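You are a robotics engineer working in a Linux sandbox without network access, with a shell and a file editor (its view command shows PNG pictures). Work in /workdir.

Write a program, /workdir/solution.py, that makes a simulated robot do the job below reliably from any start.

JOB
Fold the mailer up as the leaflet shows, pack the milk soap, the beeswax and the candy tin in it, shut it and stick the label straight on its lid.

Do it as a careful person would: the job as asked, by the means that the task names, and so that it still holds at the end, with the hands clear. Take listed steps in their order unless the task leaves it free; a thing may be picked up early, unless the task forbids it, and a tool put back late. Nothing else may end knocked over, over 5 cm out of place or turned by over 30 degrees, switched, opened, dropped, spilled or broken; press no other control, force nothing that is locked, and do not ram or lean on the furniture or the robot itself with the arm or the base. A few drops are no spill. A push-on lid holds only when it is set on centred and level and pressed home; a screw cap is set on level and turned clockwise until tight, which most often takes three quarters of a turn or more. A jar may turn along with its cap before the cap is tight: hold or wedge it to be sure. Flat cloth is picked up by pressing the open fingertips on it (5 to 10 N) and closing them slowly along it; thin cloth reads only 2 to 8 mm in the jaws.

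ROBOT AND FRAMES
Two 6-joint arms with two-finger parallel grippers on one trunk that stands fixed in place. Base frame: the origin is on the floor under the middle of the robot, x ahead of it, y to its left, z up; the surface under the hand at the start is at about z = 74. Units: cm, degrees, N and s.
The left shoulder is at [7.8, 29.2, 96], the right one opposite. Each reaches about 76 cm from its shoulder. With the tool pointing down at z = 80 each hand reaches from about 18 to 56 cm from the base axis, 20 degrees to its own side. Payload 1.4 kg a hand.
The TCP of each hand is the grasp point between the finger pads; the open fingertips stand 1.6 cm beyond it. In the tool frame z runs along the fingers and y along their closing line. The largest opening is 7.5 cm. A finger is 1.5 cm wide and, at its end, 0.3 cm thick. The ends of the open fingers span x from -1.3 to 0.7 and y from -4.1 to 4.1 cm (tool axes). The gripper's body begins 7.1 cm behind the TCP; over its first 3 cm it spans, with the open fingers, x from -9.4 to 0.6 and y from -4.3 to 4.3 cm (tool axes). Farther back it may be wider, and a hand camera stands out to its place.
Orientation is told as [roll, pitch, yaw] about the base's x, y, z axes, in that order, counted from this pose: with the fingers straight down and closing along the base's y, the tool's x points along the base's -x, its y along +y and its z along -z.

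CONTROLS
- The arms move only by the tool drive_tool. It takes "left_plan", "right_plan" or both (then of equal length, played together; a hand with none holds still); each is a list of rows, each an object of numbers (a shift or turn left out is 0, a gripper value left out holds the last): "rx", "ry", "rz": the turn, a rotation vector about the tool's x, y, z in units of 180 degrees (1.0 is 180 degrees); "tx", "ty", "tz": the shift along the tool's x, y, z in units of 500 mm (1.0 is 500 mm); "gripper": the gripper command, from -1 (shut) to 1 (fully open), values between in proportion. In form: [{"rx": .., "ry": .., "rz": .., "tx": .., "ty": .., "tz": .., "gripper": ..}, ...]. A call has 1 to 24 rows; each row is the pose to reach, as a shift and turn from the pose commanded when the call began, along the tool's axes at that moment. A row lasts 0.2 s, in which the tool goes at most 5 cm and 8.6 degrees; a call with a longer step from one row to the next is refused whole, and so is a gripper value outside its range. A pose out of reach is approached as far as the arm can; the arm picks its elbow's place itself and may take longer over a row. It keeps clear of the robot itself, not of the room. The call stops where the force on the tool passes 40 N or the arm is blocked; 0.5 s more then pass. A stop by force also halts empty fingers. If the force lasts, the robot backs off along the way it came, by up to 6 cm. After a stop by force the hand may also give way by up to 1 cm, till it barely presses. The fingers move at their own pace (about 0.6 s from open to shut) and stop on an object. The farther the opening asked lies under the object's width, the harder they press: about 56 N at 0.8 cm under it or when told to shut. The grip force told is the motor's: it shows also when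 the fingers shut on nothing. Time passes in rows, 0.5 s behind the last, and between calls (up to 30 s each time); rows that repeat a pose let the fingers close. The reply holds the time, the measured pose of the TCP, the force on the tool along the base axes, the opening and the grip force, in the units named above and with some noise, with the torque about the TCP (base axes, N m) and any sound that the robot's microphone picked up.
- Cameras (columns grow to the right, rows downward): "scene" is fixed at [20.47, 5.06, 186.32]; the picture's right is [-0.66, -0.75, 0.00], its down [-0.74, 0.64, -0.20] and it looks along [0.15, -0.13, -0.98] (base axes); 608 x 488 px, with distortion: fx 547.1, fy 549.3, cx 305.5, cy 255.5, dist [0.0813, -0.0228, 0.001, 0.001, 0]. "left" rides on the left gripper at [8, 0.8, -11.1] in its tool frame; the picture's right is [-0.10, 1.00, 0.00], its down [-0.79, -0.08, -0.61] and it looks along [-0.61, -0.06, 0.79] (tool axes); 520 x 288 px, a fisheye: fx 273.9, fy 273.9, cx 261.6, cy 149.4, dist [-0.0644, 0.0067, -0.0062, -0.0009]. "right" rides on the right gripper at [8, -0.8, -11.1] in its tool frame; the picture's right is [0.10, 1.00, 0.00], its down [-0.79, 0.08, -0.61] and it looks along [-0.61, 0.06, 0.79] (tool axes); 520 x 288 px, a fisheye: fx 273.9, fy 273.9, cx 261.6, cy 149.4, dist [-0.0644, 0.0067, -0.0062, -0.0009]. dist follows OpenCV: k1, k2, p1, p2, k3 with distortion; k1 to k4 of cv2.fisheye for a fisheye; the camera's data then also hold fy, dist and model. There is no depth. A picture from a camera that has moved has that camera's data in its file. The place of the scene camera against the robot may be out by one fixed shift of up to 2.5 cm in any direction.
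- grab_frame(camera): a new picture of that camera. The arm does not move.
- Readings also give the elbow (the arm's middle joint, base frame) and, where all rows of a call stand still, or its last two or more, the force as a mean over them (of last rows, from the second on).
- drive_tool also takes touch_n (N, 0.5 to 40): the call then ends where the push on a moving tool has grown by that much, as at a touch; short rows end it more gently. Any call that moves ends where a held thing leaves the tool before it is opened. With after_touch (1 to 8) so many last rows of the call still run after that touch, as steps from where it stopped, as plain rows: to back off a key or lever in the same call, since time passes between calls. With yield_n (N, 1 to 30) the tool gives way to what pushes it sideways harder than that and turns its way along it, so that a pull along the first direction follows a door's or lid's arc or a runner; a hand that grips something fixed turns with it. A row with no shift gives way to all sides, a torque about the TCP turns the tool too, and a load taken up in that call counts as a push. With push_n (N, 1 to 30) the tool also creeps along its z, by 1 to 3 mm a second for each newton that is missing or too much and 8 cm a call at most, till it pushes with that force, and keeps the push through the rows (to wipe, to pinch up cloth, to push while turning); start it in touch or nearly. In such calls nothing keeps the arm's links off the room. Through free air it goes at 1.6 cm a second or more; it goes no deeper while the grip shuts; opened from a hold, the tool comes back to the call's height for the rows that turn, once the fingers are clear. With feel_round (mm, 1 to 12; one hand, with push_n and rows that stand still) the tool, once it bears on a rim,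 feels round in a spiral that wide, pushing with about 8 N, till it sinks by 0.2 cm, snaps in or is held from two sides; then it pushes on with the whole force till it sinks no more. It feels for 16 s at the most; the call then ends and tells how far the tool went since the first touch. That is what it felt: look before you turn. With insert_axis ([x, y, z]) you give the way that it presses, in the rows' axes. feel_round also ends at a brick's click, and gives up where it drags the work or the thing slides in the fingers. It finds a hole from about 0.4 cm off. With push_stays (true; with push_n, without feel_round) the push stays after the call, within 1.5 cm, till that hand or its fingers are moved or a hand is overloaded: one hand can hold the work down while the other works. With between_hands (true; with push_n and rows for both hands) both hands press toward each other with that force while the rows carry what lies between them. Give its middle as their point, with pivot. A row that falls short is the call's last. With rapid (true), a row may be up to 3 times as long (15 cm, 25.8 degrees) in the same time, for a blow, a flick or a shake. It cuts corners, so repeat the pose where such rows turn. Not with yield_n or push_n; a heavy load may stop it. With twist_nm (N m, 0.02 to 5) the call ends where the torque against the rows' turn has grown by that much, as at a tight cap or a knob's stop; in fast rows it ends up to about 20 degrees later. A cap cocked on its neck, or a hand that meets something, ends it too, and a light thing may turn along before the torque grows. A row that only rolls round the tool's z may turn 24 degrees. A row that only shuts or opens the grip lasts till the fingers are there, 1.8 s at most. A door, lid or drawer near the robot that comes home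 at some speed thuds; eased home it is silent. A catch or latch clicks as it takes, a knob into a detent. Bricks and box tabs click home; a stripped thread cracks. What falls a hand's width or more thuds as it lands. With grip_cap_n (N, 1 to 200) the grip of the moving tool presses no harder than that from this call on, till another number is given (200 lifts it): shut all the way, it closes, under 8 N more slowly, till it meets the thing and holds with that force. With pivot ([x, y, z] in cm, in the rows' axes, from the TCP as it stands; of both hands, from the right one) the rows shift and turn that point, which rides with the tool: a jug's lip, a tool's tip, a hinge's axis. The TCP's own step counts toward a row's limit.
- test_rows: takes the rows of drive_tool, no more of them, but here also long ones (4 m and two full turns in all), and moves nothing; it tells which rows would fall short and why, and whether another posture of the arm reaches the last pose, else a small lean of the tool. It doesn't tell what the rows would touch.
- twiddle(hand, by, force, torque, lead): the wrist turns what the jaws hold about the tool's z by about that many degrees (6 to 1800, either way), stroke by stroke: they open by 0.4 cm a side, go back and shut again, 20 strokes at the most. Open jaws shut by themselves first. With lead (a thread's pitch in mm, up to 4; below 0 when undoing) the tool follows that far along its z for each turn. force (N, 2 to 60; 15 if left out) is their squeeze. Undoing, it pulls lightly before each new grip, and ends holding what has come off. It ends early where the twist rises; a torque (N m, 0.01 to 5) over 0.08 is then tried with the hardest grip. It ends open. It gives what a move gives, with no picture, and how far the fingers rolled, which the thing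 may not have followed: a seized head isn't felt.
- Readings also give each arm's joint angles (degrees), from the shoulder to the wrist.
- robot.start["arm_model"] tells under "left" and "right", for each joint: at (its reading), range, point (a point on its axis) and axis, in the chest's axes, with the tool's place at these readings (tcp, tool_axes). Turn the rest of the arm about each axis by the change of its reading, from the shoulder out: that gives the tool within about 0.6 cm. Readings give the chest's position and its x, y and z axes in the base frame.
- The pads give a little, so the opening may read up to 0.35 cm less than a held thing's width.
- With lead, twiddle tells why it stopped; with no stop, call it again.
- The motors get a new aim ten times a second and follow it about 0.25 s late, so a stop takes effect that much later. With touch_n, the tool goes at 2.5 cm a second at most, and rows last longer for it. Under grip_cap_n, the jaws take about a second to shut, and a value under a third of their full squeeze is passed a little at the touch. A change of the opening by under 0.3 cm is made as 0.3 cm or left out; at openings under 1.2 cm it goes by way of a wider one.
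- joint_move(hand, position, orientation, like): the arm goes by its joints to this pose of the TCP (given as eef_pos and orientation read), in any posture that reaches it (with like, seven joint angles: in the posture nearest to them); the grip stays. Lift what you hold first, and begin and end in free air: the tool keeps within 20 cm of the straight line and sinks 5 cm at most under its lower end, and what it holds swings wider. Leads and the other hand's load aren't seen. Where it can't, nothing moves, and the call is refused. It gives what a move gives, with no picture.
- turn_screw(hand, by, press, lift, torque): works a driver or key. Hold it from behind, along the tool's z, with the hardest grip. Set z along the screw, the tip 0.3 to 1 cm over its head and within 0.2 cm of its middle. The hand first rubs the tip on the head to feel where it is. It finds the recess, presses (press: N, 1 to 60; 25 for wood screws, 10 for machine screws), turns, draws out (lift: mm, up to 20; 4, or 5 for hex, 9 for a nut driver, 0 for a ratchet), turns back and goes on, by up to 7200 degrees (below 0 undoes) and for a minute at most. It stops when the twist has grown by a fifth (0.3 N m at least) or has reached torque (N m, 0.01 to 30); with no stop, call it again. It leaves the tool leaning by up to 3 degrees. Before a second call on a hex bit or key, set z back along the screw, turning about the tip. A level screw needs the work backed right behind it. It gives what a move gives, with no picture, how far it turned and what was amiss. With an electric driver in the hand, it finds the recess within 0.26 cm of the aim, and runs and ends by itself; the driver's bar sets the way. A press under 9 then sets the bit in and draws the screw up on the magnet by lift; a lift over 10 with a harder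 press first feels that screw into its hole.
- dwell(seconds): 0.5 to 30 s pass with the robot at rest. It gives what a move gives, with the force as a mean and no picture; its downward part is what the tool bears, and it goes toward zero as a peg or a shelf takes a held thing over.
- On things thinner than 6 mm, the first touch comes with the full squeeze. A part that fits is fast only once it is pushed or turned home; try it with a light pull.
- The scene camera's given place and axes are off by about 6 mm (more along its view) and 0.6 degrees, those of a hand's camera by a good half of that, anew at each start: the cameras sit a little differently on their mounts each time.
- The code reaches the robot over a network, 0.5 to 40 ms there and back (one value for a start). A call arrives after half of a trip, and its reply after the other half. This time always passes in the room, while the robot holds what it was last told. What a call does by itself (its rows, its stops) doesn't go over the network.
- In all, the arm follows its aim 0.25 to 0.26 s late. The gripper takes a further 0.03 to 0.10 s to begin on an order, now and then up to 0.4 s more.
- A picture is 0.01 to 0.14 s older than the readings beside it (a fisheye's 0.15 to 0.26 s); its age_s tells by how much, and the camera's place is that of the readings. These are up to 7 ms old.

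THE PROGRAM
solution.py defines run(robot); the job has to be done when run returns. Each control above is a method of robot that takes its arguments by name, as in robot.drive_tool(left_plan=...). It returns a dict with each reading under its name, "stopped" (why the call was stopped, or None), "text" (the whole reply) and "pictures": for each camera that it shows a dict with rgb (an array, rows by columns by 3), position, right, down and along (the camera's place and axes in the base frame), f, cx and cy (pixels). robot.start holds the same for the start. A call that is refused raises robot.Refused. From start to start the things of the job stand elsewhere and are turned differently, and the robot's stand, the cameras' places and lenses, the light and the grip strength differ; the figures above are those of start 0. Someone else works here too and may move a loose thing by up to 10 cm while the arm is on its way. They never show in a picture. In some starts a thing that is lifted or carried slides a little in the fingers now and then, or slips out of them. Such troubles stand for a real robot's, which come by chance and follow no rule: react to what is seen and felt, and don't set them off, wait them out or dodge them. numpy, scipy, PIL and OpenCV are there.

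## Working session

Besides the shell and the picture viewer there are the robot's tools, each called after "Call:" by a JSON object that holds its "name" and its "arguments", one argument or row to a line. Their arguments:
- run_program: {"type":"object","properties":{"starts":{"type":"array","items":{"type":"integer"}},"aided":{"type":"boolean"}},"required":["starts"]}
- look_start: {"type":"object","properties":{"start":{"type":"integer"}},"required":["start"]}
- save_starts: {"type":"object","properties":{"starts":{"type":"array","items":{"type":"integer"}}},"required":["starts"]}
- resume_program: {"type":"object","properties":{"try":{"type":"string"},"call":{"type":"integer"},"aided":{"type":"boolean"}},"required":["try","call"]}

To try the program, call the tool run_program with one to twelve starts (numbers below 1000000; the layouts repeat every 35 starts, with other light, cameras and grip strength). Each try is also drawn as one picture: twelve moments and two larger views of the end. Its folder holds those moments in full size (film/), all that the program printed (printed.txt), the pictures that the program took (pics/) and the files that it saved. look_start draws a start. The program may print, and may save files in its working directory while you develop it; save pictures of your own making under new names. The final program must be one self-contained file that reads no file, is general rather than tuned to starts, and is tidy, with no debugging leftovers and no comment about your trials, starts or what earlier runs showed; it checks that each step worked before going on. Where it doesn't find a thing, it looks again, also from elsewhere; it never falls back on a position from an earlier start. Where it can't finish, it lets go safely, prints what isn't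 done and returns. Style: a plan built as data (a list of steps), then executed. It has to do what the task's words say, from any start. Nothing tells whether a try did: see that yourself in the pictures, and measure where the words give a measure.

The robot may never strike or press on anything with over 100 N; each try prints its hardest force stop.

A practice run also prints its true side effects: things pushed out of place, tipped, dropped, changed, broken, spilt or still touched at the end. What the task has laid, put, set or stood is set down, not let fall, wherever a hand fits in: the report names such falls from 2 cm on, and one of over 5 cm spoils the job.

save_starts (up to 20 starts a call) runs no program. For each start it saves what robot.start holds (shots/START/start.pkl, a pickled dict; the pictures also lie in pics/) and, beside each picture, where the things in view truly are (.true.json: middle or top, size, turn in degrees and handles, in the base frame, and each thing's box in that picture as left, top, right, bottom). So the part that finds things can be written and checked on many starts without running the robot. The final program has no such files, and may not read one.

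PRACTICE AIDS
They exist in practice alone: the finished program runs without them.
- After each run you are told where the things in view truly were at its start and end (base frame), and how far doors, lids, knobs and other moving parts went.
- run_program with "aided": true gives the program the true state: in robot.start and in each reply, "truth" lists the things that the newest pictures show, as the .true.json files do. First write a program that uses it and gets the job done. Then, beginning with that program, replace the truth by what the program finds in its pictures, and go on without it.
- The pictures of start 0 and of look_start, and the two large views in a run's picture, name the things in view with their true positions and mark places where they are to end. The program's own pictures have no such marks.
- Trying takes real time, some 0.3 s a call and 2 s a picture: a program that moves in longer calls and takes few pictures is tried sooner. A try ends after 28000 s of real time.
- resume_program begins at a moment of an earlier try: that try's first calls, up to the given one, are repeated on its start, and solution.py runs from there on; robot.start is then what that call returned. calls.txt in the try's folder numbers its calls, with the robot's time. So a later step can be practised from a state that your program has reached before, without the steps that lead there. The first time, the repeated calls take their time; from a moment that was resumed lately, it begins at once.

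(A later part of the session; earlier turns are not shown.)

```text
truly, at the start (base frame, cm): mailer middle [38.7, 4.4, 74.1], turned -65.0 degrees; milk soap middle [36.3, 37.4, 75.0], turned -18.0 degrees; mailer inside top [39.0, 4.6, 74.3], turned -65.0 degrees; beeswax middle [40.3, 27.4, 74.8], turned 90.0 degrees; candy tin middle [47.6, 30.8, 74.9], turned -179.0 degrees; label middle [45.7, -25.5, 81.5], turned -96.0 degrees; mailer front wall middle [30.7, 0.6, 74.1], turned to 0.0 degrees (shut 90.0, open 0.0); mailer right front ear middle [35.7, -9.8, 74.1], turned to 0.0 degrees (shut 90.0, open 0.0); mailer left inner wall middle [30.2, 22.2, 74.2], turned to -0.0 degrees (shut 90.0, open 0.0); mailer left wall top middle [31.7, 19.0, 74.2], turned to -0.0 degrees (shut 90.0, open 0.0); mailer left front ear middle [25.8, 11.0, 74.2], turned to 0.0 degrees (shut 90.0, open 0.0); mailer left outer wall middle [33.3, 15.8, 74.2], turned to 0.0 degrees (shut 90.0, open 0.0); mailer right outer wall middle [44.1, -7.0, 74.2], turned to 0.0 degrees (shut 90.0, open 0.0); mailer left back ear middle [41.7, 18.5, 74.2], turned to 0.0 degrees (shut 90.0, open 0.0); mailer right wall top middle [45.6, -10.2, 74.2], turned to -0.0 degrees (shut 90.0, open 0.0); mailer right inner wall middle [47.1, -13.4, 74.2], turned to -0.0 degrees (shut 90.0, open 0.0)
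truly, at the end (base frame, cm): mailer middle [40.7, 11.1, 74.2], turned -21.0 degrees; milk soap middle [52.2, 47.3, 75.0], turned 21.0 degrees; mailer inside top [40.8, 11.4, 74.3], turned -21.0 degrees; beeswax middle [37.8, 46.9, 74.8], turned -152.0 degrees; candy tin middle [28.6, 40.8, 74.9], turned 116.0 degrees; label middle [45.7, -25.5, 81.5], turned -96.0 degrees; mailer left lid wing middle [37.1, 31.3, 74.2], turned to -0.0 degrees (shut 90.0, open 0.0); mailer left back ear middle [33.1, 23.4, 74.2], turned to 0.0 degrees (shut 90.0, open 0.0); mailer left inner wall middle [22.3, 18.2, 74.2], turned to 0.0 degrees (shut 90.0, open 0.0); mailer left wall top middle [25.6, 16.9, 74.2], turned to -0.0 degrees (shut 90.0, open 0.0); mailer left outer wall middle [28.9, 15.6, 74.2], turned to -0.0 degrees (shut 90.0, open 0.0); mailer tuck flap middle [50.0, 35.3, 74.2], turned to 0.0 degrees (shut 90.0, open 0.0); mailer lid middle [47.0, 27.5, 74.2], turned to -0.0 degrees (shut 90.0, open 0.0); label feeder middle [49.4, -25.8, 77.7], turned -96.0 degrees; mailer back wall middle [43.9, 19.4, 74.2], turned to 0.0 degrees (shut 90.0, open 0.0)
truly, parts that move: mailer front wall turns from 90 (shut) to 0 (open) degrees: 0 at the start, 0 to 0 on the way, -0 at the end; mailer right front ear turns from 90 (shut) to 0 (open) degrees: 0 at the start, 0 to 0 on the way, 0 at the end; mailer left inner wall turns from 90 (shut) to 0 (open) degrees: -0 at the start, -0 to -0 on the way, 0 at the end; mailer left wall top turns from 90 (shut) to 0 (open) degrees: -0 at the start, -0 to -0 on the way, -0 at the end; mailer left front ear turns from 90 (shut) to 0 (open) degrees: 0 at the start, 0 to 0 on the way, 0 at the end; mailer left outer wall turns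 from 90 (shut) to 0 (open) degrees: 0 at the start, 0 to 0 on the way, -0 at the end; mailer right outer wall turns from 90 (shut) to 0 (open) degrees: 0 at the start, 0 to 0 on the way, 0 at the end; mailer left back ear turns from 90 (shut) to 0 (open) degrees: 0 at the start, 0 to 0 on the way, 0 at the end
Trouble in "turn the blank across the table": the left hand is 0.0 cm open
  86 #42 TROUBLE the left hand is 0.0 cm open | M[38.7  4.4 25. ] t0 
Trouble in "turn the blank across the table": left hand out of reach, approached as far as the arm can: row 2 (row 2: the arm would meet the robot's body; short by 1.0 cm and 0.0 degrees)
 152 #77 TROUBLE left hand out of reach, approached as far as the arm can: row 2 (row 2: the arm would meet the robot's body; short by 1.0 cm and 0.0 degrees) | M[38.7  4.4 25. ] t0 
Backing off the left hand: left hand out of reach, approached as far as the arm can: row 1 (row 1: the arm would meet the robot's body; short by 1.2 cm and 1.0 degrees)
Backing off the left hand: left hand out of reach, approached as far as the arm can: row 1 (row 1: the arm would meet the robot's body; short by 1.6 cm and 0.0 degrees)
Trouble in "turn the blank across the table": the mailer does not get to its place
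1029 #614 TROUBLE the mailer does not get to its place | M[40.8 11.4 67. ] t0 
Trouble in "turn the blank across the table": the mailer does not get to its place
1980 #1144 TROUBLE the mailer does not get to its place | M[40.7 11.4 68. ] t0 
Trouble in "turn the blank across the table": the mailer does not get to its place
2844 #1671 TROUBLE the mailer does not get to its place | M[40.7 11.1 69. ] t0 
Not done: turn the blank across the table; calibrate the arms again; lift the front wall; lift the back wall; fold the back wall up; fold the front wall up; place the mailer for its right side; fold the right ears in; stand the back wall upright; lift the right wall; roll the right wall over the ears; click the right wall home; place the mailer for its left side; fold the left ears in; stand the back wall upright; lift the left wall; roll the left wall over the ears; click the left wall home; place the box for closing; pack the milk soap; pack the beeswax; pack the candy tin; shut the lid with its wings and flap inside; stick the label on the lid; press the label down
2846 #1674 END M[40.7 11.1 69. ] t0  milk soap inM [37.9  2.2  1. ] yaw -48 tilt 0 beeswax inM [32.4 15.5  0.8] yaw -41 tilt 0 candy tin inM [23.4 21.9  0.9] yaw 47 tilt 0 label inM [-32.4 -17.8   7.5] yaw -75 tilt 0

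start 11: the program ran to its end; ended at 729 s after 370 calls; force stops 0; side effects: none; picture: runs/046_start11/film.png
truly, at the start (base frame, cm): mailer middle [38.1, -0.4, 74.1], turned -25.0 degrees; milk soap middle [50.8, 43.5, 75.0], turned 15.0 degrees; mailer inside top [38.2, 0.0, 74.3], turned -25.0 degrees; beeswax middle [40.6, 36.6, 74.8], turned -156.0 degrees; candy tin middle [65.2, 24.5, 74.9], turned 124.0 degrees; label middle [32.4, -33.7, 81.5], turned -91.0 degrees; label feeder middle [36.2, -33.8, 77.7], turned -91.0 degrees; mailer left lid wing middle [36.1, 20.1, 74.1], turned to 0.0 degrees (shut 90.0, open 0.0); mailer tuck flap middle [49.2, 23.1, 74.1], turned to -0.0 degrees (shut 90.0, open 0.0); mailer lid middle [45.6, 15.6, 74.1], turned to -0.0 degrees (shut 90.0, open 0.0); mailer left back ear middle [31.4, 12.5, 74.1], turned to 0.0 degrees (shut 90.0, open 0.0); mailer back wall middle [41.9, 7.7, 74.1], turned to -0.0 degrees (shut 90.0, open 0.0); mailer right lid wing middle [55.2, 11.0, 74.1], turned to 0.0 degrees (shut 90.0, open 0.0); mailer left wall top middle [23.5, 6.6, 74.1], turned to -0.0 degrees (shut 90.0, open 0.0); mailer left outer wall middle [26.7, 5.0, 74.1], turned to -0.0 degrees (shut 90.0, open 0.0); mailer left inner wall middle [20.3, 8.1, 74.1], turned to -0.0 degrees (shut 90.0, open 0.0)
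truly, at the end (base frame, cm): mailer middle [39.0, 12.9, 74.1], turned -81.0 degrees; milk soap middle [50.8, 43.5, 75.0], turned 15.0 degrees; mailer inside top [39.4, 13.0, 74.3], turned -81.0 degrees; beeswax middle [40.2, 47.5, 74.8], turned -153.0 degrees; candy tin middle [59.0, 47.5, 74.9], turned 141.0 degrees; label middle [32.4, -33.7, 81.5], turned -91.0 degrees; label feeder middle [36.2, -33.8, 77.7], turned -91.0 degrees; mailer left inner wall middle [35.9, 32.4, 74.2], turned to 0.0 degrees (shut 90.0, open 0.0); mailer left front ear middle [31.0, 23.3, 77.2], turned to -8.4 degrees (shut 90.0, open 0.0); mailer left lid wing middle [44.0, 24.5, 86.1], turned to 0.1 degrees (shut 90.0, open 0.0); mailer left wall top middle [36.5, 28.9, 74.2], turned to -0.0 degrees (shut 90.0, open 0.0); mailer left outer wall middle [37.0, 25.4, 74.2], turned to 0.0 degrees (shut 90.0, open 0.0); mailer left back ear middle [43.6, 25.2, 77.2], turned to -12.6 degrees (shut 90.0, open 0.0); mailer tuck flap middle [46.5, 14.1, 94.4], turned to -1.1 degrees (shut 90.0, open 0.0); mailer lid middle [45.7, 14.0, 86.1], turned to -0.6 degrees (shut 90.0, open 0.0); mailer front wall middle [33.2, 12.0, 77.4], turned to 85.1 degrees (shut 90.0, open 0.0)
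truly, parts that move: mailer left lid wing turns from 90 (shut) to 0 (open) degrees: 0 at the start, 0 to 0.1 on the way, 0.1 at the end; mailer tuck flap turns from 90 (shut) to 0 (open) degrees: -0 at the start, -1.3 to 3.3 on the way, -1.1 at the end; mailer lid turns from 90 (shut) to 0 (open) degrees: -0 at the start, -6.2 to 9.9 on the way, -0.6 at the end; mailer left back ear turns from 90 (shut) to 0 (open) degrees: 0 at the start, -28.2 to 0 on the way, -12.6 at the end; mailer back wall turns from 90 (shut) to 0 (open) degrees: -0 at the start, -0 to 147.2 on the way, 85.2 at the end; mailer right lid wing turns from 90 (shut) to 0 (open) degrees: 0 at the start, -1.2 to 12.5 on the way, -1.1 at the end; mailer left wall top turns from 90 (shut) to 0 (open) degrees: -0 at the start, -0 to -0 on the way, -0 at the end; mailer left outer wall turns from 90 (shut) to 0 (open) degrees: -0 at the start, -0 to 0.5 on the way, 0 at the end
Trouble in "lift the right wall": the right outer stands at only 1 degrees
 438 #204 TROUBLE the right outer stands at only 1 degrees | M[39.5 13.2 14. ] t0 back 86 front 90 Lbe -13 Lfe -8 Rbe 85 Rfe 95
Trouble in "roll the right wall over the ears": the right outer stands at only 53 degrees
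 513 #244 TROUBLE the right outer stands at only 53 degrees | M[39.4 13.  12. ] t0 back 84 front 90 Lbe -13 Lfe -8 Rbe 85 Rfe 89 Ri 57 Ro 51 Rt 52
Trouble in "roll the right wall over the ears": the right outer stands at only 48 degrees
 564 #274 TROUBLE the right outer stands at only 48 degrees | M[39.4 13.1 12. ] t0 back 84 front 90 Lbe -13 Lfe -8 Rbe 92 Rfe 94 Ri 57 Ro 47 Rt 52
Trouble in "roll the right wall over the ears": the right outer stands at only 51 degrees
 615 #304 TROUBLE the right outer stands at only 51 degrees | M[39.1 12.9 11. ] t0 back 85 front 90 Lbe -13 Lfe -8 Rbe 92 Rfe 90 Ri 57 Ro 47 Rt 51
Trouble in "roll the right wall over the ears": the right outer stands at only 45 degrees
 667 #334 TROUBLE the right outer stands at only 45 degrees | M[39.1 12.9 10. ] t0 back 84 front 90 Lbe -13 Lfe -8 Rbe 92 Rfe 95 Ri 57 Ro 46 Rt 51
Trouble in "roll the right wall over the ears": the right outer stands at only 49 degrees
 719 #364 TROUBLE the right outer stands at only 49 degrees | M[39.  12.9  9. ] t0 back 85 front 90 Lbe -13 Lfe -8 Rbe 92 Rfe 95 Ri 57 Ro 48 Rt 52
Not done: roll the right wall over the ears; click the right wall home; place the mailer for its left side; fold the left ears in; stand the back wall upright; lift the left wall; roll the left wall over the ears; click the left wall home; place the box for closing; pack the milk soap; pack the beeswax; pack the candy tin; shut the lid with its wings and flap inside; stick the label on the lid; press the label down
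 729 #370 END M[39.  12.9  9. ] t0 back 85 front 85 Lbe -13 Lfe -8 Rbe 92 Rfe 95 Ri 57 Ro 48 Rt 52 milk soap inM [16.4 28.4  1. ] yaw 6 tilt 0 beeswax inM [ 6.6 34.   0.8] yaw 18 tilt 0 candy tin inM [25.2 31.   0.9] yaw -48 tilt 0 label inM [-13.8 -45.    7.5] yaw -10 tilt 0
```

```bash
cd /workdir; ls; ls src tools dev runs | head -120; wc -l src/*.py
```

```text
dev
pics
runs
shots
solution.py
src
start0
tools
dev:
cal2.pkl
cal27.pkl
cal28.pkl
calfit.py
calfit2.py
calfit3.py
calfit4.py
cam.py
caps.npy
card.py
chk.py
col.pkl
colchk.py
colfit.py
colfit2.py
colfit3.py
colfit4.py
colfit5.py
dry.py
dry.txt
e1.py
e10.py
e11.py
e12.py
e13.py
e14.py
e15.py
e16.py
e17.py
e18.py
e19.py
e2.py
e20.py
e21.py
e22.py
e23.py
e24.py
e25.py
e26.py
e27.py
e28.py
e3.py
e4.py
e5.py
e6.py
e7.py
e8.py
e9.py
flat.py
geo.py
geom.py
kfit.py
kin.py
lay.py
leaf.png
lib0.py
lib1.py
lib2.py
lib3.py
log.pkl
m0.jpg
m1.jpg
m2.jpg
mk.sh
mont.py
ops.py
ops2.py
ops3.py
ops4.py
ops5.py
ortho.png
ortho.py
probe.py
prof.py
s28.py
sol045.py
summ.py
t1.py
t2.py
t3.py
t4.py
t5.py
t6.py
t7.py
v.jpg
v2.jpg
viz.py

runs:
003_start27
004_start28
005_start28
006_start2
006_start27
006_start28
007_start28
008_start28
009_start28
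010_start28
011_start28
012_start2
012_start27
012_start28
012_start8
013_start28
014_start28
015_start28
016_start28
017_start28
018_start28
019_start28
020_start28
021_start28
022_start28
023_start28
024_start28
025_start28
026_start28
027_start28
   129 src/10_base.py
   151 src/20_arm.py
   103 src/30_mailer.py
   487 src/40_scripts.py
   371 src/50_planner.py
   347 src/60_vision.py
   124 src/70_robot.py
   440 src/80_job.py
  2152 total
```

```bash
cd /workdir; cat src/10_base.py src/20_arm.py src/30_mailer.py
```

```text
"""Fold a roll-end mailer, pack it, shut it and label it with two arms.

The job is the list PLAN at the end of this file. Each step has an action and a check. An action
builds a script (a list of moves, mostly in the mailer's frame), rehearses it against a model of
the arms and the room, and plays it. Units are cm, degrees and N. In the mailer's frame x points
from the front wall to the lid, y to the left and z up from the table.
"""
from collections import Counter, namedtuple
from functools import partial
from itertools import combinations, product

import cv2
import numpy as np
from scipy import ndimage, sparse
from scipy.sparse.csgraph import dijkstra
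from scipy.spatial import KDTree
from scipy.spatial.transform import Rotation

HANDS = ('left', 'right')
SIGN = {'left': 1, 'right': -1}
OTHER = {'left': 'right', 'right': 'left'}
TABLE = 74.0
X, Y, UP = np.eye(3)
ZERO = np.zeros(3)
LEVEL = np.diag([-1.0, 1.0, -1.0])


class Trouble(Exception):
    """Something did not go as planned: back off, look again and retry."""


# ---------------------------------------------------------------- geometry

def cos_sin(angle):
    return np.cos(np.radians(angle)), np.sin(np.radians(angle))


def heading(angle):
    c, s = cos_sin(angle)
    return np.stack([c, s, 0 * c], -1)


def bearing(vector):
    return np.degrees(np.arctan2(vector[..., 1], vector[..., 0]))


def wrap(angle, period=360):
    return (angle + period / 2) % period - period / 2


def dot(a, b):
    return np.einsum('...i,...i->...', a, b)


def norm(vector):
    return np.sqrt(dot(vector, vector))


def unit(vector):
    vector = np.asarray(vector, float)
    return vector / (norm(vector)[..., None] + 1e-12)


def apply(matrix, vector):
    return np.einsum('...ij,...j->...i', matrix, vector)


def rot(vector):
    """Rotation matrices of rotation vectors."""
    vector = np.radians(vector)
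    matrices = Rotation.from_rotvec(vector.reshape(-1, 3)).as_matrix()
    return matrices.reshape(*vector.shape, 3)


def turn_between(a, b):
    """The rotation vector, in the axes a, that takes them to the axes b."""
    return np.degrees(Rotation.from_matrix(np.swapaxes(a, -1, -2) @ b).as_rotvec())


def frame(site):
    """Axes and origin of a site (x, y, angle) on the table."""
    site = np.asarray(site, float)
    return rot(site[..., 2:] * UP), site * [1, 1, 0] + TABLE * UP


def at_site(site, points):
    axes, origin = frame(site)
    return points @ np.swapaxes(axes, -1, -2) + origin[..., None, :]


def segment_distance(a, b):
    u, v = a[..., 1, :] - a[..., 0, :], b[..., 1, :] - b[..., 0, :]
    w = a[..., 0, :] - b[..., 0, :]
    uu, vv, uv, uw, vw = dot(u, u) + 1e-9, dot(v, v) + 1e-9, dot(u, v), dot(u, w), dot(v, w)
    s = np.clip((uv * vw - uw * vv) / (uu * vv - uv * uv + 1e-9), 0, 1)
    t = np.clip((uv * s + vw) / vv, 0, 1)
    s = np.clip((uv * t - uw) / uu, 0, 1)
    return norm(w + u * s[..., None] - v * t[..., None])


def fit(residual, prior, scale=np.inf, start=None, rounds=6):
    """Robust Gauss-Newton with a zero-mean prior; gives the solution and its information."""
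    prior = np.asarray(prior, float)
    x = np.zeros(len(prior)) if start is None else np.array(start, float)
    for _ in range(rounds):
        r = residual(x)
        jacobian = np.stack([(residual(x + d) - r) / 1e-3 for d in 1e-3 * np.eye(len(x))], 1)
        weighted = jacobian.T / (1 + (r / scale) ** 2)
        information = weighted @ jacobian + np.diag(prior ** -2)
        x = x - np.linalg.solve(information, weighted @ r + x / prior ** 2)
    return x, information


def climb(score, x, steps, levels=4):
    """Pattern search for a maximum, halving the steps at each level."""
    x, steps = np.array(x, float), np.diag(np.array(steps, float))
    best = score(x)
    for _ in range(levels):
        improved = True
        while improved:
            improved = False
            for step in np.r_[steps, -steps]:
                value = score(x + step)
                if value > best:
                    x, best, improved = x + step, value, True
        steps /= 2
    return x, best


# ---------------------------------------------------------------- arms

# A contact point to reach with the tool's axes, the opening, the push to exert there and the
# point's offset from the middle of the fingertips. With a leading dimension it is a track.
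Goal = namedtuple('Goal', 'point axes width force offset')
Posture = namedtuple('Posture', 'tip axes pivots spindles')

FINGERTIP = 1.6
WRIST_TO_TIP = np.array([4.4, 0, 16.63 + FINGERTIP])
SHOULDER_OFFSET, UPPER_ARM, FOREARM, FOREARM_KINK, WRIST = 2.0, 26.4, 25.22, 13.76, 7.4
JOINT_RANGE = np.array([[-148, -88, 2, -88, 2, -118], [173, 118, 175, 88, 178, 118]])
JOINT_STIFFNESS = np.array([80, 80, 80, 10, 10, 10])
JOINT_FRICTION = np.array([0.3, 0.6, 0.35, 0.3, 0.4, 0.35])

# Capsules (end, end, radius) round one finger and round the rest of the hand, in tool axes.
FINGER_HULL = [([0, 0.1, -0.4], [0, 1.6, -7.6], 0.45), ([0, 0.1, -0.4], [-5.8, 0.8, -5.4], 0.45),
               ([-5.8, 0.8, -5.4], [-8.7, 1.2, -7.1], 0.6), ([-8.3, 1, -7.9], [0, 1, -7.9], 1.0)]
HAND_HULL = [([-4.45, 0, -12.1], [-4.45, 0, -15.6], 3.0),
             ([-8, -3.3, -10.1], [-8, 3.3, -10.1], 1.2), ([-1, -3.3, -10.1], [-1, 3.3, -10.1], 1.2),
             ([0, 0, -13.6], [8, 0.8, -14.1], 1.0), ([8.7, 0.8, -13.6], [8.7, 0.8, -13.5], 2.0),
             ([-4.45, 0, -18.2], [-4.45, 0, -17.2], 3.0)]
HULL_RADIUS = np.array([c[2] for c in 2 * FINGER_HULL + HAND_HULL] + [3.2, 2.8, 2.7])
FINGER_ENDS = np.array([c[:2] for c in FINGER_HULL])
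TOOL_ENDS = np.r_[FINGER_ENDS, FINGER_ENDS * [1, -1, 1], [c[:2] for c in HAND_HULL]]
TOOL_SPREAD = np.r_[4 * [0.5], 4 * [-0.5], 6 * [0]][:, None, None] * Y
PAST_FINGERS = slice(8, None)


class Arm:
    """Kinematics of one arm. Its readings are off by `error`, which is found by calibration:
    six joint offsets, a shift and two tilts of the shoulder, and the camera's seat."""

    def __init__(self, hand):
        self.sign = SIGN[hand]
        self.shoulder = np.array([6.0, 30.0 * self.sign, 96.0])
        self.error = np.zeros(17)
        self.seat, self.seat_axes = ZERO, np.eye(3)

    def nominal(self, q):
        """The posture at the joint readings q as the robot itself reckons it."""
        q = np.moveaxis(np.asarray(q, float), -1, 0)
        out = heading(-self.sign * q[0])
        across = np.cross(UP, out)

        def link(angle):
            c, s = cos_sin(angle[..., None])
            return s * out + c * UP

        pitch = q[1] + q[2] + q[3]
        shoulder = self.shoulder + SHOULDER_OFFSET * out
        elbow = shoulder + UPPER_ARM * link(q[1])
        knuckle = elbow + FOREARM * link(q[1] + q[2] - FOREARM_KINK)
        wrist = knuckle + WRIST * link(pitch)
        hinge = link(pitch - 90)
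        c, s = cos_sin(q[4][..., None] - 90)
        z = c * link(pitch) + self.sign * s * across
        c, s = cos_sin(self.sign * q[5][..., None])
        x = -c * hinge + s * np.cross(z, hinge)
        axes = np.stack([x, np.cross(z, x), z], -1)
        pivots = np.stack([self.shoulder + 0 * out, shoulder, elbow, knuckle, wrist, wrist], -2)
        spindles = np.stack([-self.sign * UP + 0 * out, across, across, across,
                             self.sign * hinge, -self.sign * z], -2)
        return Posture(wrist + axes @ WRIST_TO_TIP, axes, pivots, spindles)

    def nominal_joints(self, tip, axes):
        """Joint readings for a pose, and by how much it lies within the arm's reach."""
        z = axes[..., 2]
        wrist = tip - axes @ WRIST_TO_TIP - self.shoulder
        out = heading(bearing(wrist))
        pitch = np.degrees(np.arctan2(dot(z, out), z[..., 2])) % 360
        yaw = np.degrees(np.arcsin(np.clip(self.sign * dot(z, np.cross(UP, out)), -1, 1)))
        c, s = cos_sin(pitch)
        hinge = s[..., None] * UP - c[..., None] * out
        roll = np.arctan2(dot(axes[..., 0], np.cross(z, hinge)), -dot(axes[..., 0], hinge))
        far, high = dot(wrist, out) - SHOULDER_OFFSET - WRIST * s, wrist[..., 2] - WRIST * c
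        span = np.hypot(far, high)
        cosine = (span ** 2 - UPPER_ARM ** 2 - FOREARM ** 2) / (2 * UPPER_ARM * FOREARM)
        bend = np.arccos(np.clip(cosine, -1, 1))
        lift = np.degrees(np.arctan2(far, high) - np.arctan2(FOREARM * np.sin(bend),
                                                             UPPER_ARM + FOREARM * np.cos(bend)))
        elbow = np.degrees(bend) + FOREARM_KINK
        q = [-self.sign * bearing(wrist), lift, elbow, pitch - lift - elbow, yaw + 90,
             self.sign * np.degrees(roll)]
        return np.stack(q, -1), UPPER_ARM + FOREARM - span

    def posture(self, q, error=None):
        """The true posture at the joint readings q."""
        error = self.error if error is None else error
        tip, axes, pivots, spindles = self.nominal(q + error[:6])
        tilt = rot(np.r_[error[9:11], 0])
        shift = self.shoulder + error[6:9] - tilt @ self.shoulder
        return Posture(tip @ tilt.T + shift, tilt @ axes, pivots @ tilt.T + shift,
                       spindles @ tilt.T)

    def camera(self, q, error=None):
        """The true place and axes of the hand's camera."""
        error = self.error if error is None else error
        tip, axes = self.posture(q, error)[:2]
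        return tip + axes @ (self.seat + error[11:14]), axes @ rot(error[14:]) @ self.seat_axes

    def camera_joints(self, position, axes):
        """The joint readings behind the pose that the robot gives for the camera."""
        axes = axes @ self.seat_axes.T
        return self.nominal_joints(position - axes @ self.seat, axes)[0]

    def joints(self, goal):
        """Joint readings at which the hand truly meets the goal, and the reach to spare."""
        tilt = rot(np.r_[self.error[9:11], 0])
        tip = goal.point - apply(goal.axes, goal.offset) - self.error[6:9] - self.shoulder
        q, reach = self.nominal_joints(tip @ tilt + self.shoulder, tilt.T @ goal.axes)
        return q - self.error[:6], reach

    def preload(self, q, goal):
        """How far beyond q the soft joints must be sent to exert the goal's force."""
        _, _, pivots, spindles = self.posture(q)
        levers = np.cross(spindles, goal.point[..., None, :] - pivots) / 100
        return np.degrees(dot(levers, goal.force[..., None, :]) / JOINT_STIFFNESS)

    def parked(self, swing, width=0.0):
        """A goal high above the table, swung out to the arm's own side."""
        out = heading(self.sign * swing)
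        return Goal(self.shoulder + 22 * out + 3 * UP, rot(self.sign * swing * UP) @ LEVEL, width,
                    ZERO, ZERO)

    def hull(self, posture, width):
        """The ends of the capsules round the hand, wrist and forearm."""
        tip, axes, pivots, spindles = posture
        local = TOOL_ENDS + TOOL_SPREAD * np.asarray(width, float)[..., None, None, None]
        tool = np.einsum('...ij,...kej->...kei', axes, local * [1, self.sign, 1])
        elbow, knuckle, wrist = (pivots[..., k, :] for k in (2, 3, 4))
        across, hinge = spindles[..., 3, :], self.sign * spindles[..., 4, :]
        links = [(wrist + 2 * hinge, wrist + 7 * hinge),
                 (knuckle - 2.5 * across, knuckle + 2.5 * across), (elbow, knuckle)]
        links = np.stack([np.stack(ends, -2) for ends in links], -3)
        return np.concatenate([tool + tip[..., None, None, :], links], -3)


def hull_points(hull, count):
    along = np.linspace(0, 1, count)[:, None]
    return hull[..., :1, :] + along * (hull[..., 1:, :] - hull[..., :1, :])


def hull_gap(a, b):
    distance = segment_distance(a[..., :, None, :, :], b[..., None, :, :, :])
    return (distance - HULL_RADIUS[:, None] - HULL_RADIUS).min((-1, -2))


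def joint_slack(q):
    return np.minimum(q - JOINT_RANGE[0], JOINT_RANGE[1] - q).min(-1)


# ---------------------------------------------------------------- the things

CARD = 0.28
WALL_X, WALL_Y, EAR_Y, LID_HINGE, TUCK_HINGE, WING_Y = 5.65, 9.33, 9.0, 12.13, 23.12, 8.2
LID_TOP = 6.6
Panel = namedtuple('Panel', 'parent hinge axis outline')
Item = namedtuple('Item', 'length width height place')

# `place` is where along the mailer's y the item is set down and where it is then nudged to.
ITEMS = {'milk soap': Item(7.2, 4.6, 2.0, (-3.2, -4.8)),
         'beeswax': Item(7.8, 3.0, 1.7, (3.6, 5.6)),
         'candy tin': Item(4.9, 4.9, 1.8, (0.8, 0.8))}
LABEL_SIZE = (9.0, 6.0)
FEEDER_SIZE, FEEDER_BEHIND_LABEL = np.array([12.0, 12.0, 7.5]), 3.8


def cut_panels():
    """The panels of the flat blank, each hinged on its parent."""
    def mirrored(half):
        return half + [(x, -y) for x, y in half[::-1]]

    base = mirrored([(WALL_X, WALL_Y), (-WALL_X, WALL_Y)])
    panels = {
        'base': Panel(None, (0, 0), (0, 0), base),
        'front': Panel('base', (-WALL_X, 0), (0, 1), mirrored(
            [(-WALL_X, 9.1), (-12.1, 9.1), (-12.1, 1.1), (-11.2, 0.5)])),
        'back': Panel('base', (WALL_X, 0), (0, -1), mirrored([(LID_HINGE, 9.1), (WALL_X, 9.1)])),
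        'lid': Panel('back', (LID_HINGE, 0), (0, -1), mirrored(
            [(TUCK_HINGE, WING_Y), (LID_HINGE, 8.3)])),
        'tuck': Panel('lid', (TUCK_HINGE, 0), (0, -1), mirrored(
            [(29, 5.8), (28.85, 6.55), (28.45, 7.2), (27.8, 7.6), (27, 7.75), (TUCK_HINGE, 7.75)]))}
    ear = [(5.95, EAR_Y), (11.8, EAR_Y), (11.8, 11.9), (10.45, 14.3), (6.3, 14.3), (5.95, 13.95)]
    wing = [(12.45, WING_Y), (22.4, WING_Y), (20.5, 13.85), (17.2, 13.85), (15.6, 13),
            (14.2, 11.75), (13, 10.1)]
    inner = [(5.35, 16.52), (5.15, 22.8), (4.15, 22.8), (4.1, 23.05), (1.9, 23.05), (1.85, 22.8)]
    for side, s in SIGN.items():
        def across(half):
            return half + [(-x, y) for x, y in half[::-1]]

        for name, parent, outline in (
                ('front ear', 'front', [(-x, y) for x, y in ear]), ('back ear', 'back', ear),
                ('outer', 'base', across([(5.75, WALL_Y), (5.75, 15.83)])),
                ('top', side + ' outer', across([(5.35, 15.83), (5.35, 16.52)])),
                ('inner', side + ' top', across(inner)), ('wing', 'lid', wing)):
            panels[f'{side} {name}'] = Panel(parent, (0, s * outline[0][1]), (s, 0),
                                             [(x, s * y) for x, y in outline])
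    return panels


PANELS = cut_panels()
HINGES = np.array([(*panel.hinge, 0) for panel in PANELS.values()], float)
HINGE_AXES = np.array([(*panel.axis, 0) for panel in PANELS.values()], float)


def fold_panels(angles):
    """Each panel's turn and shift from the flat blank when the creases stand at these angles."""
    turns = rot(HINGE_AXES * [[angles.get(name, 0.0)] for name in PANELS])
    placed = {None: (np.eye(3), UP * CARD / 2)}
    for (name, panel), turn, hinge in zip(PANELS.items(), turns, HINGES):
        axes, shift = placed[panel.parent]
        placed[name] = axes @ turn, shift + axes @ (hinge - turn @ hinge)
    return placed


def on_panel(name, angles, x, y, z=0.0):
    axes, shift = fold_panels(angles)[name]
    return axes @ [x, y, z] + shift


def trace_outline(outline, spacing):
    """Points along a closed outline, with its direction there and whether they are corners."""
    corners = np.c_[outline, np.zeros(len(outline))]
    points, tangents, starts = [], [], []
    for a, b in zip(corners, np.roll(corners, -1, 0)):
        count = max(1, round(norm(b - a) / spacing))
        points += list(np.linspace(a, b, count, endpoint=False))
        tangents += count * [unit(b - a)]
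        starts += [True] + (count - 1) * [False]
    return np.array(points), np.array(tangents), np.array(starts)


def surface_points(angles, spacing=2.0):
    """Points along the rims and across the faces of the mailer."""
    placed, points = fold_panels(angles), []
    for name, panel in PANELS.items():
        rim = trace_outline(panel.outline, spacing)[0]
        face = np.r_[rim, (2 * rim + rim.mean(0)) / 3, (rim[::2] + 2 * rim.mean(0)) / 3]
        points.append(face @ placed[name][0].T + placed[name][1])
    return np.concatenate(points)


def side_folded(side):
    return {f'{side} {name}': 90 for name in ('front ear', 'back ear', 'outer', 'top', 'inner')}


# The creases' angles at each stage of the leaflet.
FLAT = {}
WALLS_UP = {'front': 85, 'back': 83}
RIGHT_ROLLED = {'front': 90, 'back': 88, **side_folded('right')}
OPEN_BOX = {**RIGHT_ROLLED, 'back': 90, **side_folded('left')}
SHUT_BOX = {**OPEN_BOX, 'lid': 90, 'tuck': 90, 'left wing': 90, 'right wing': 90}
```

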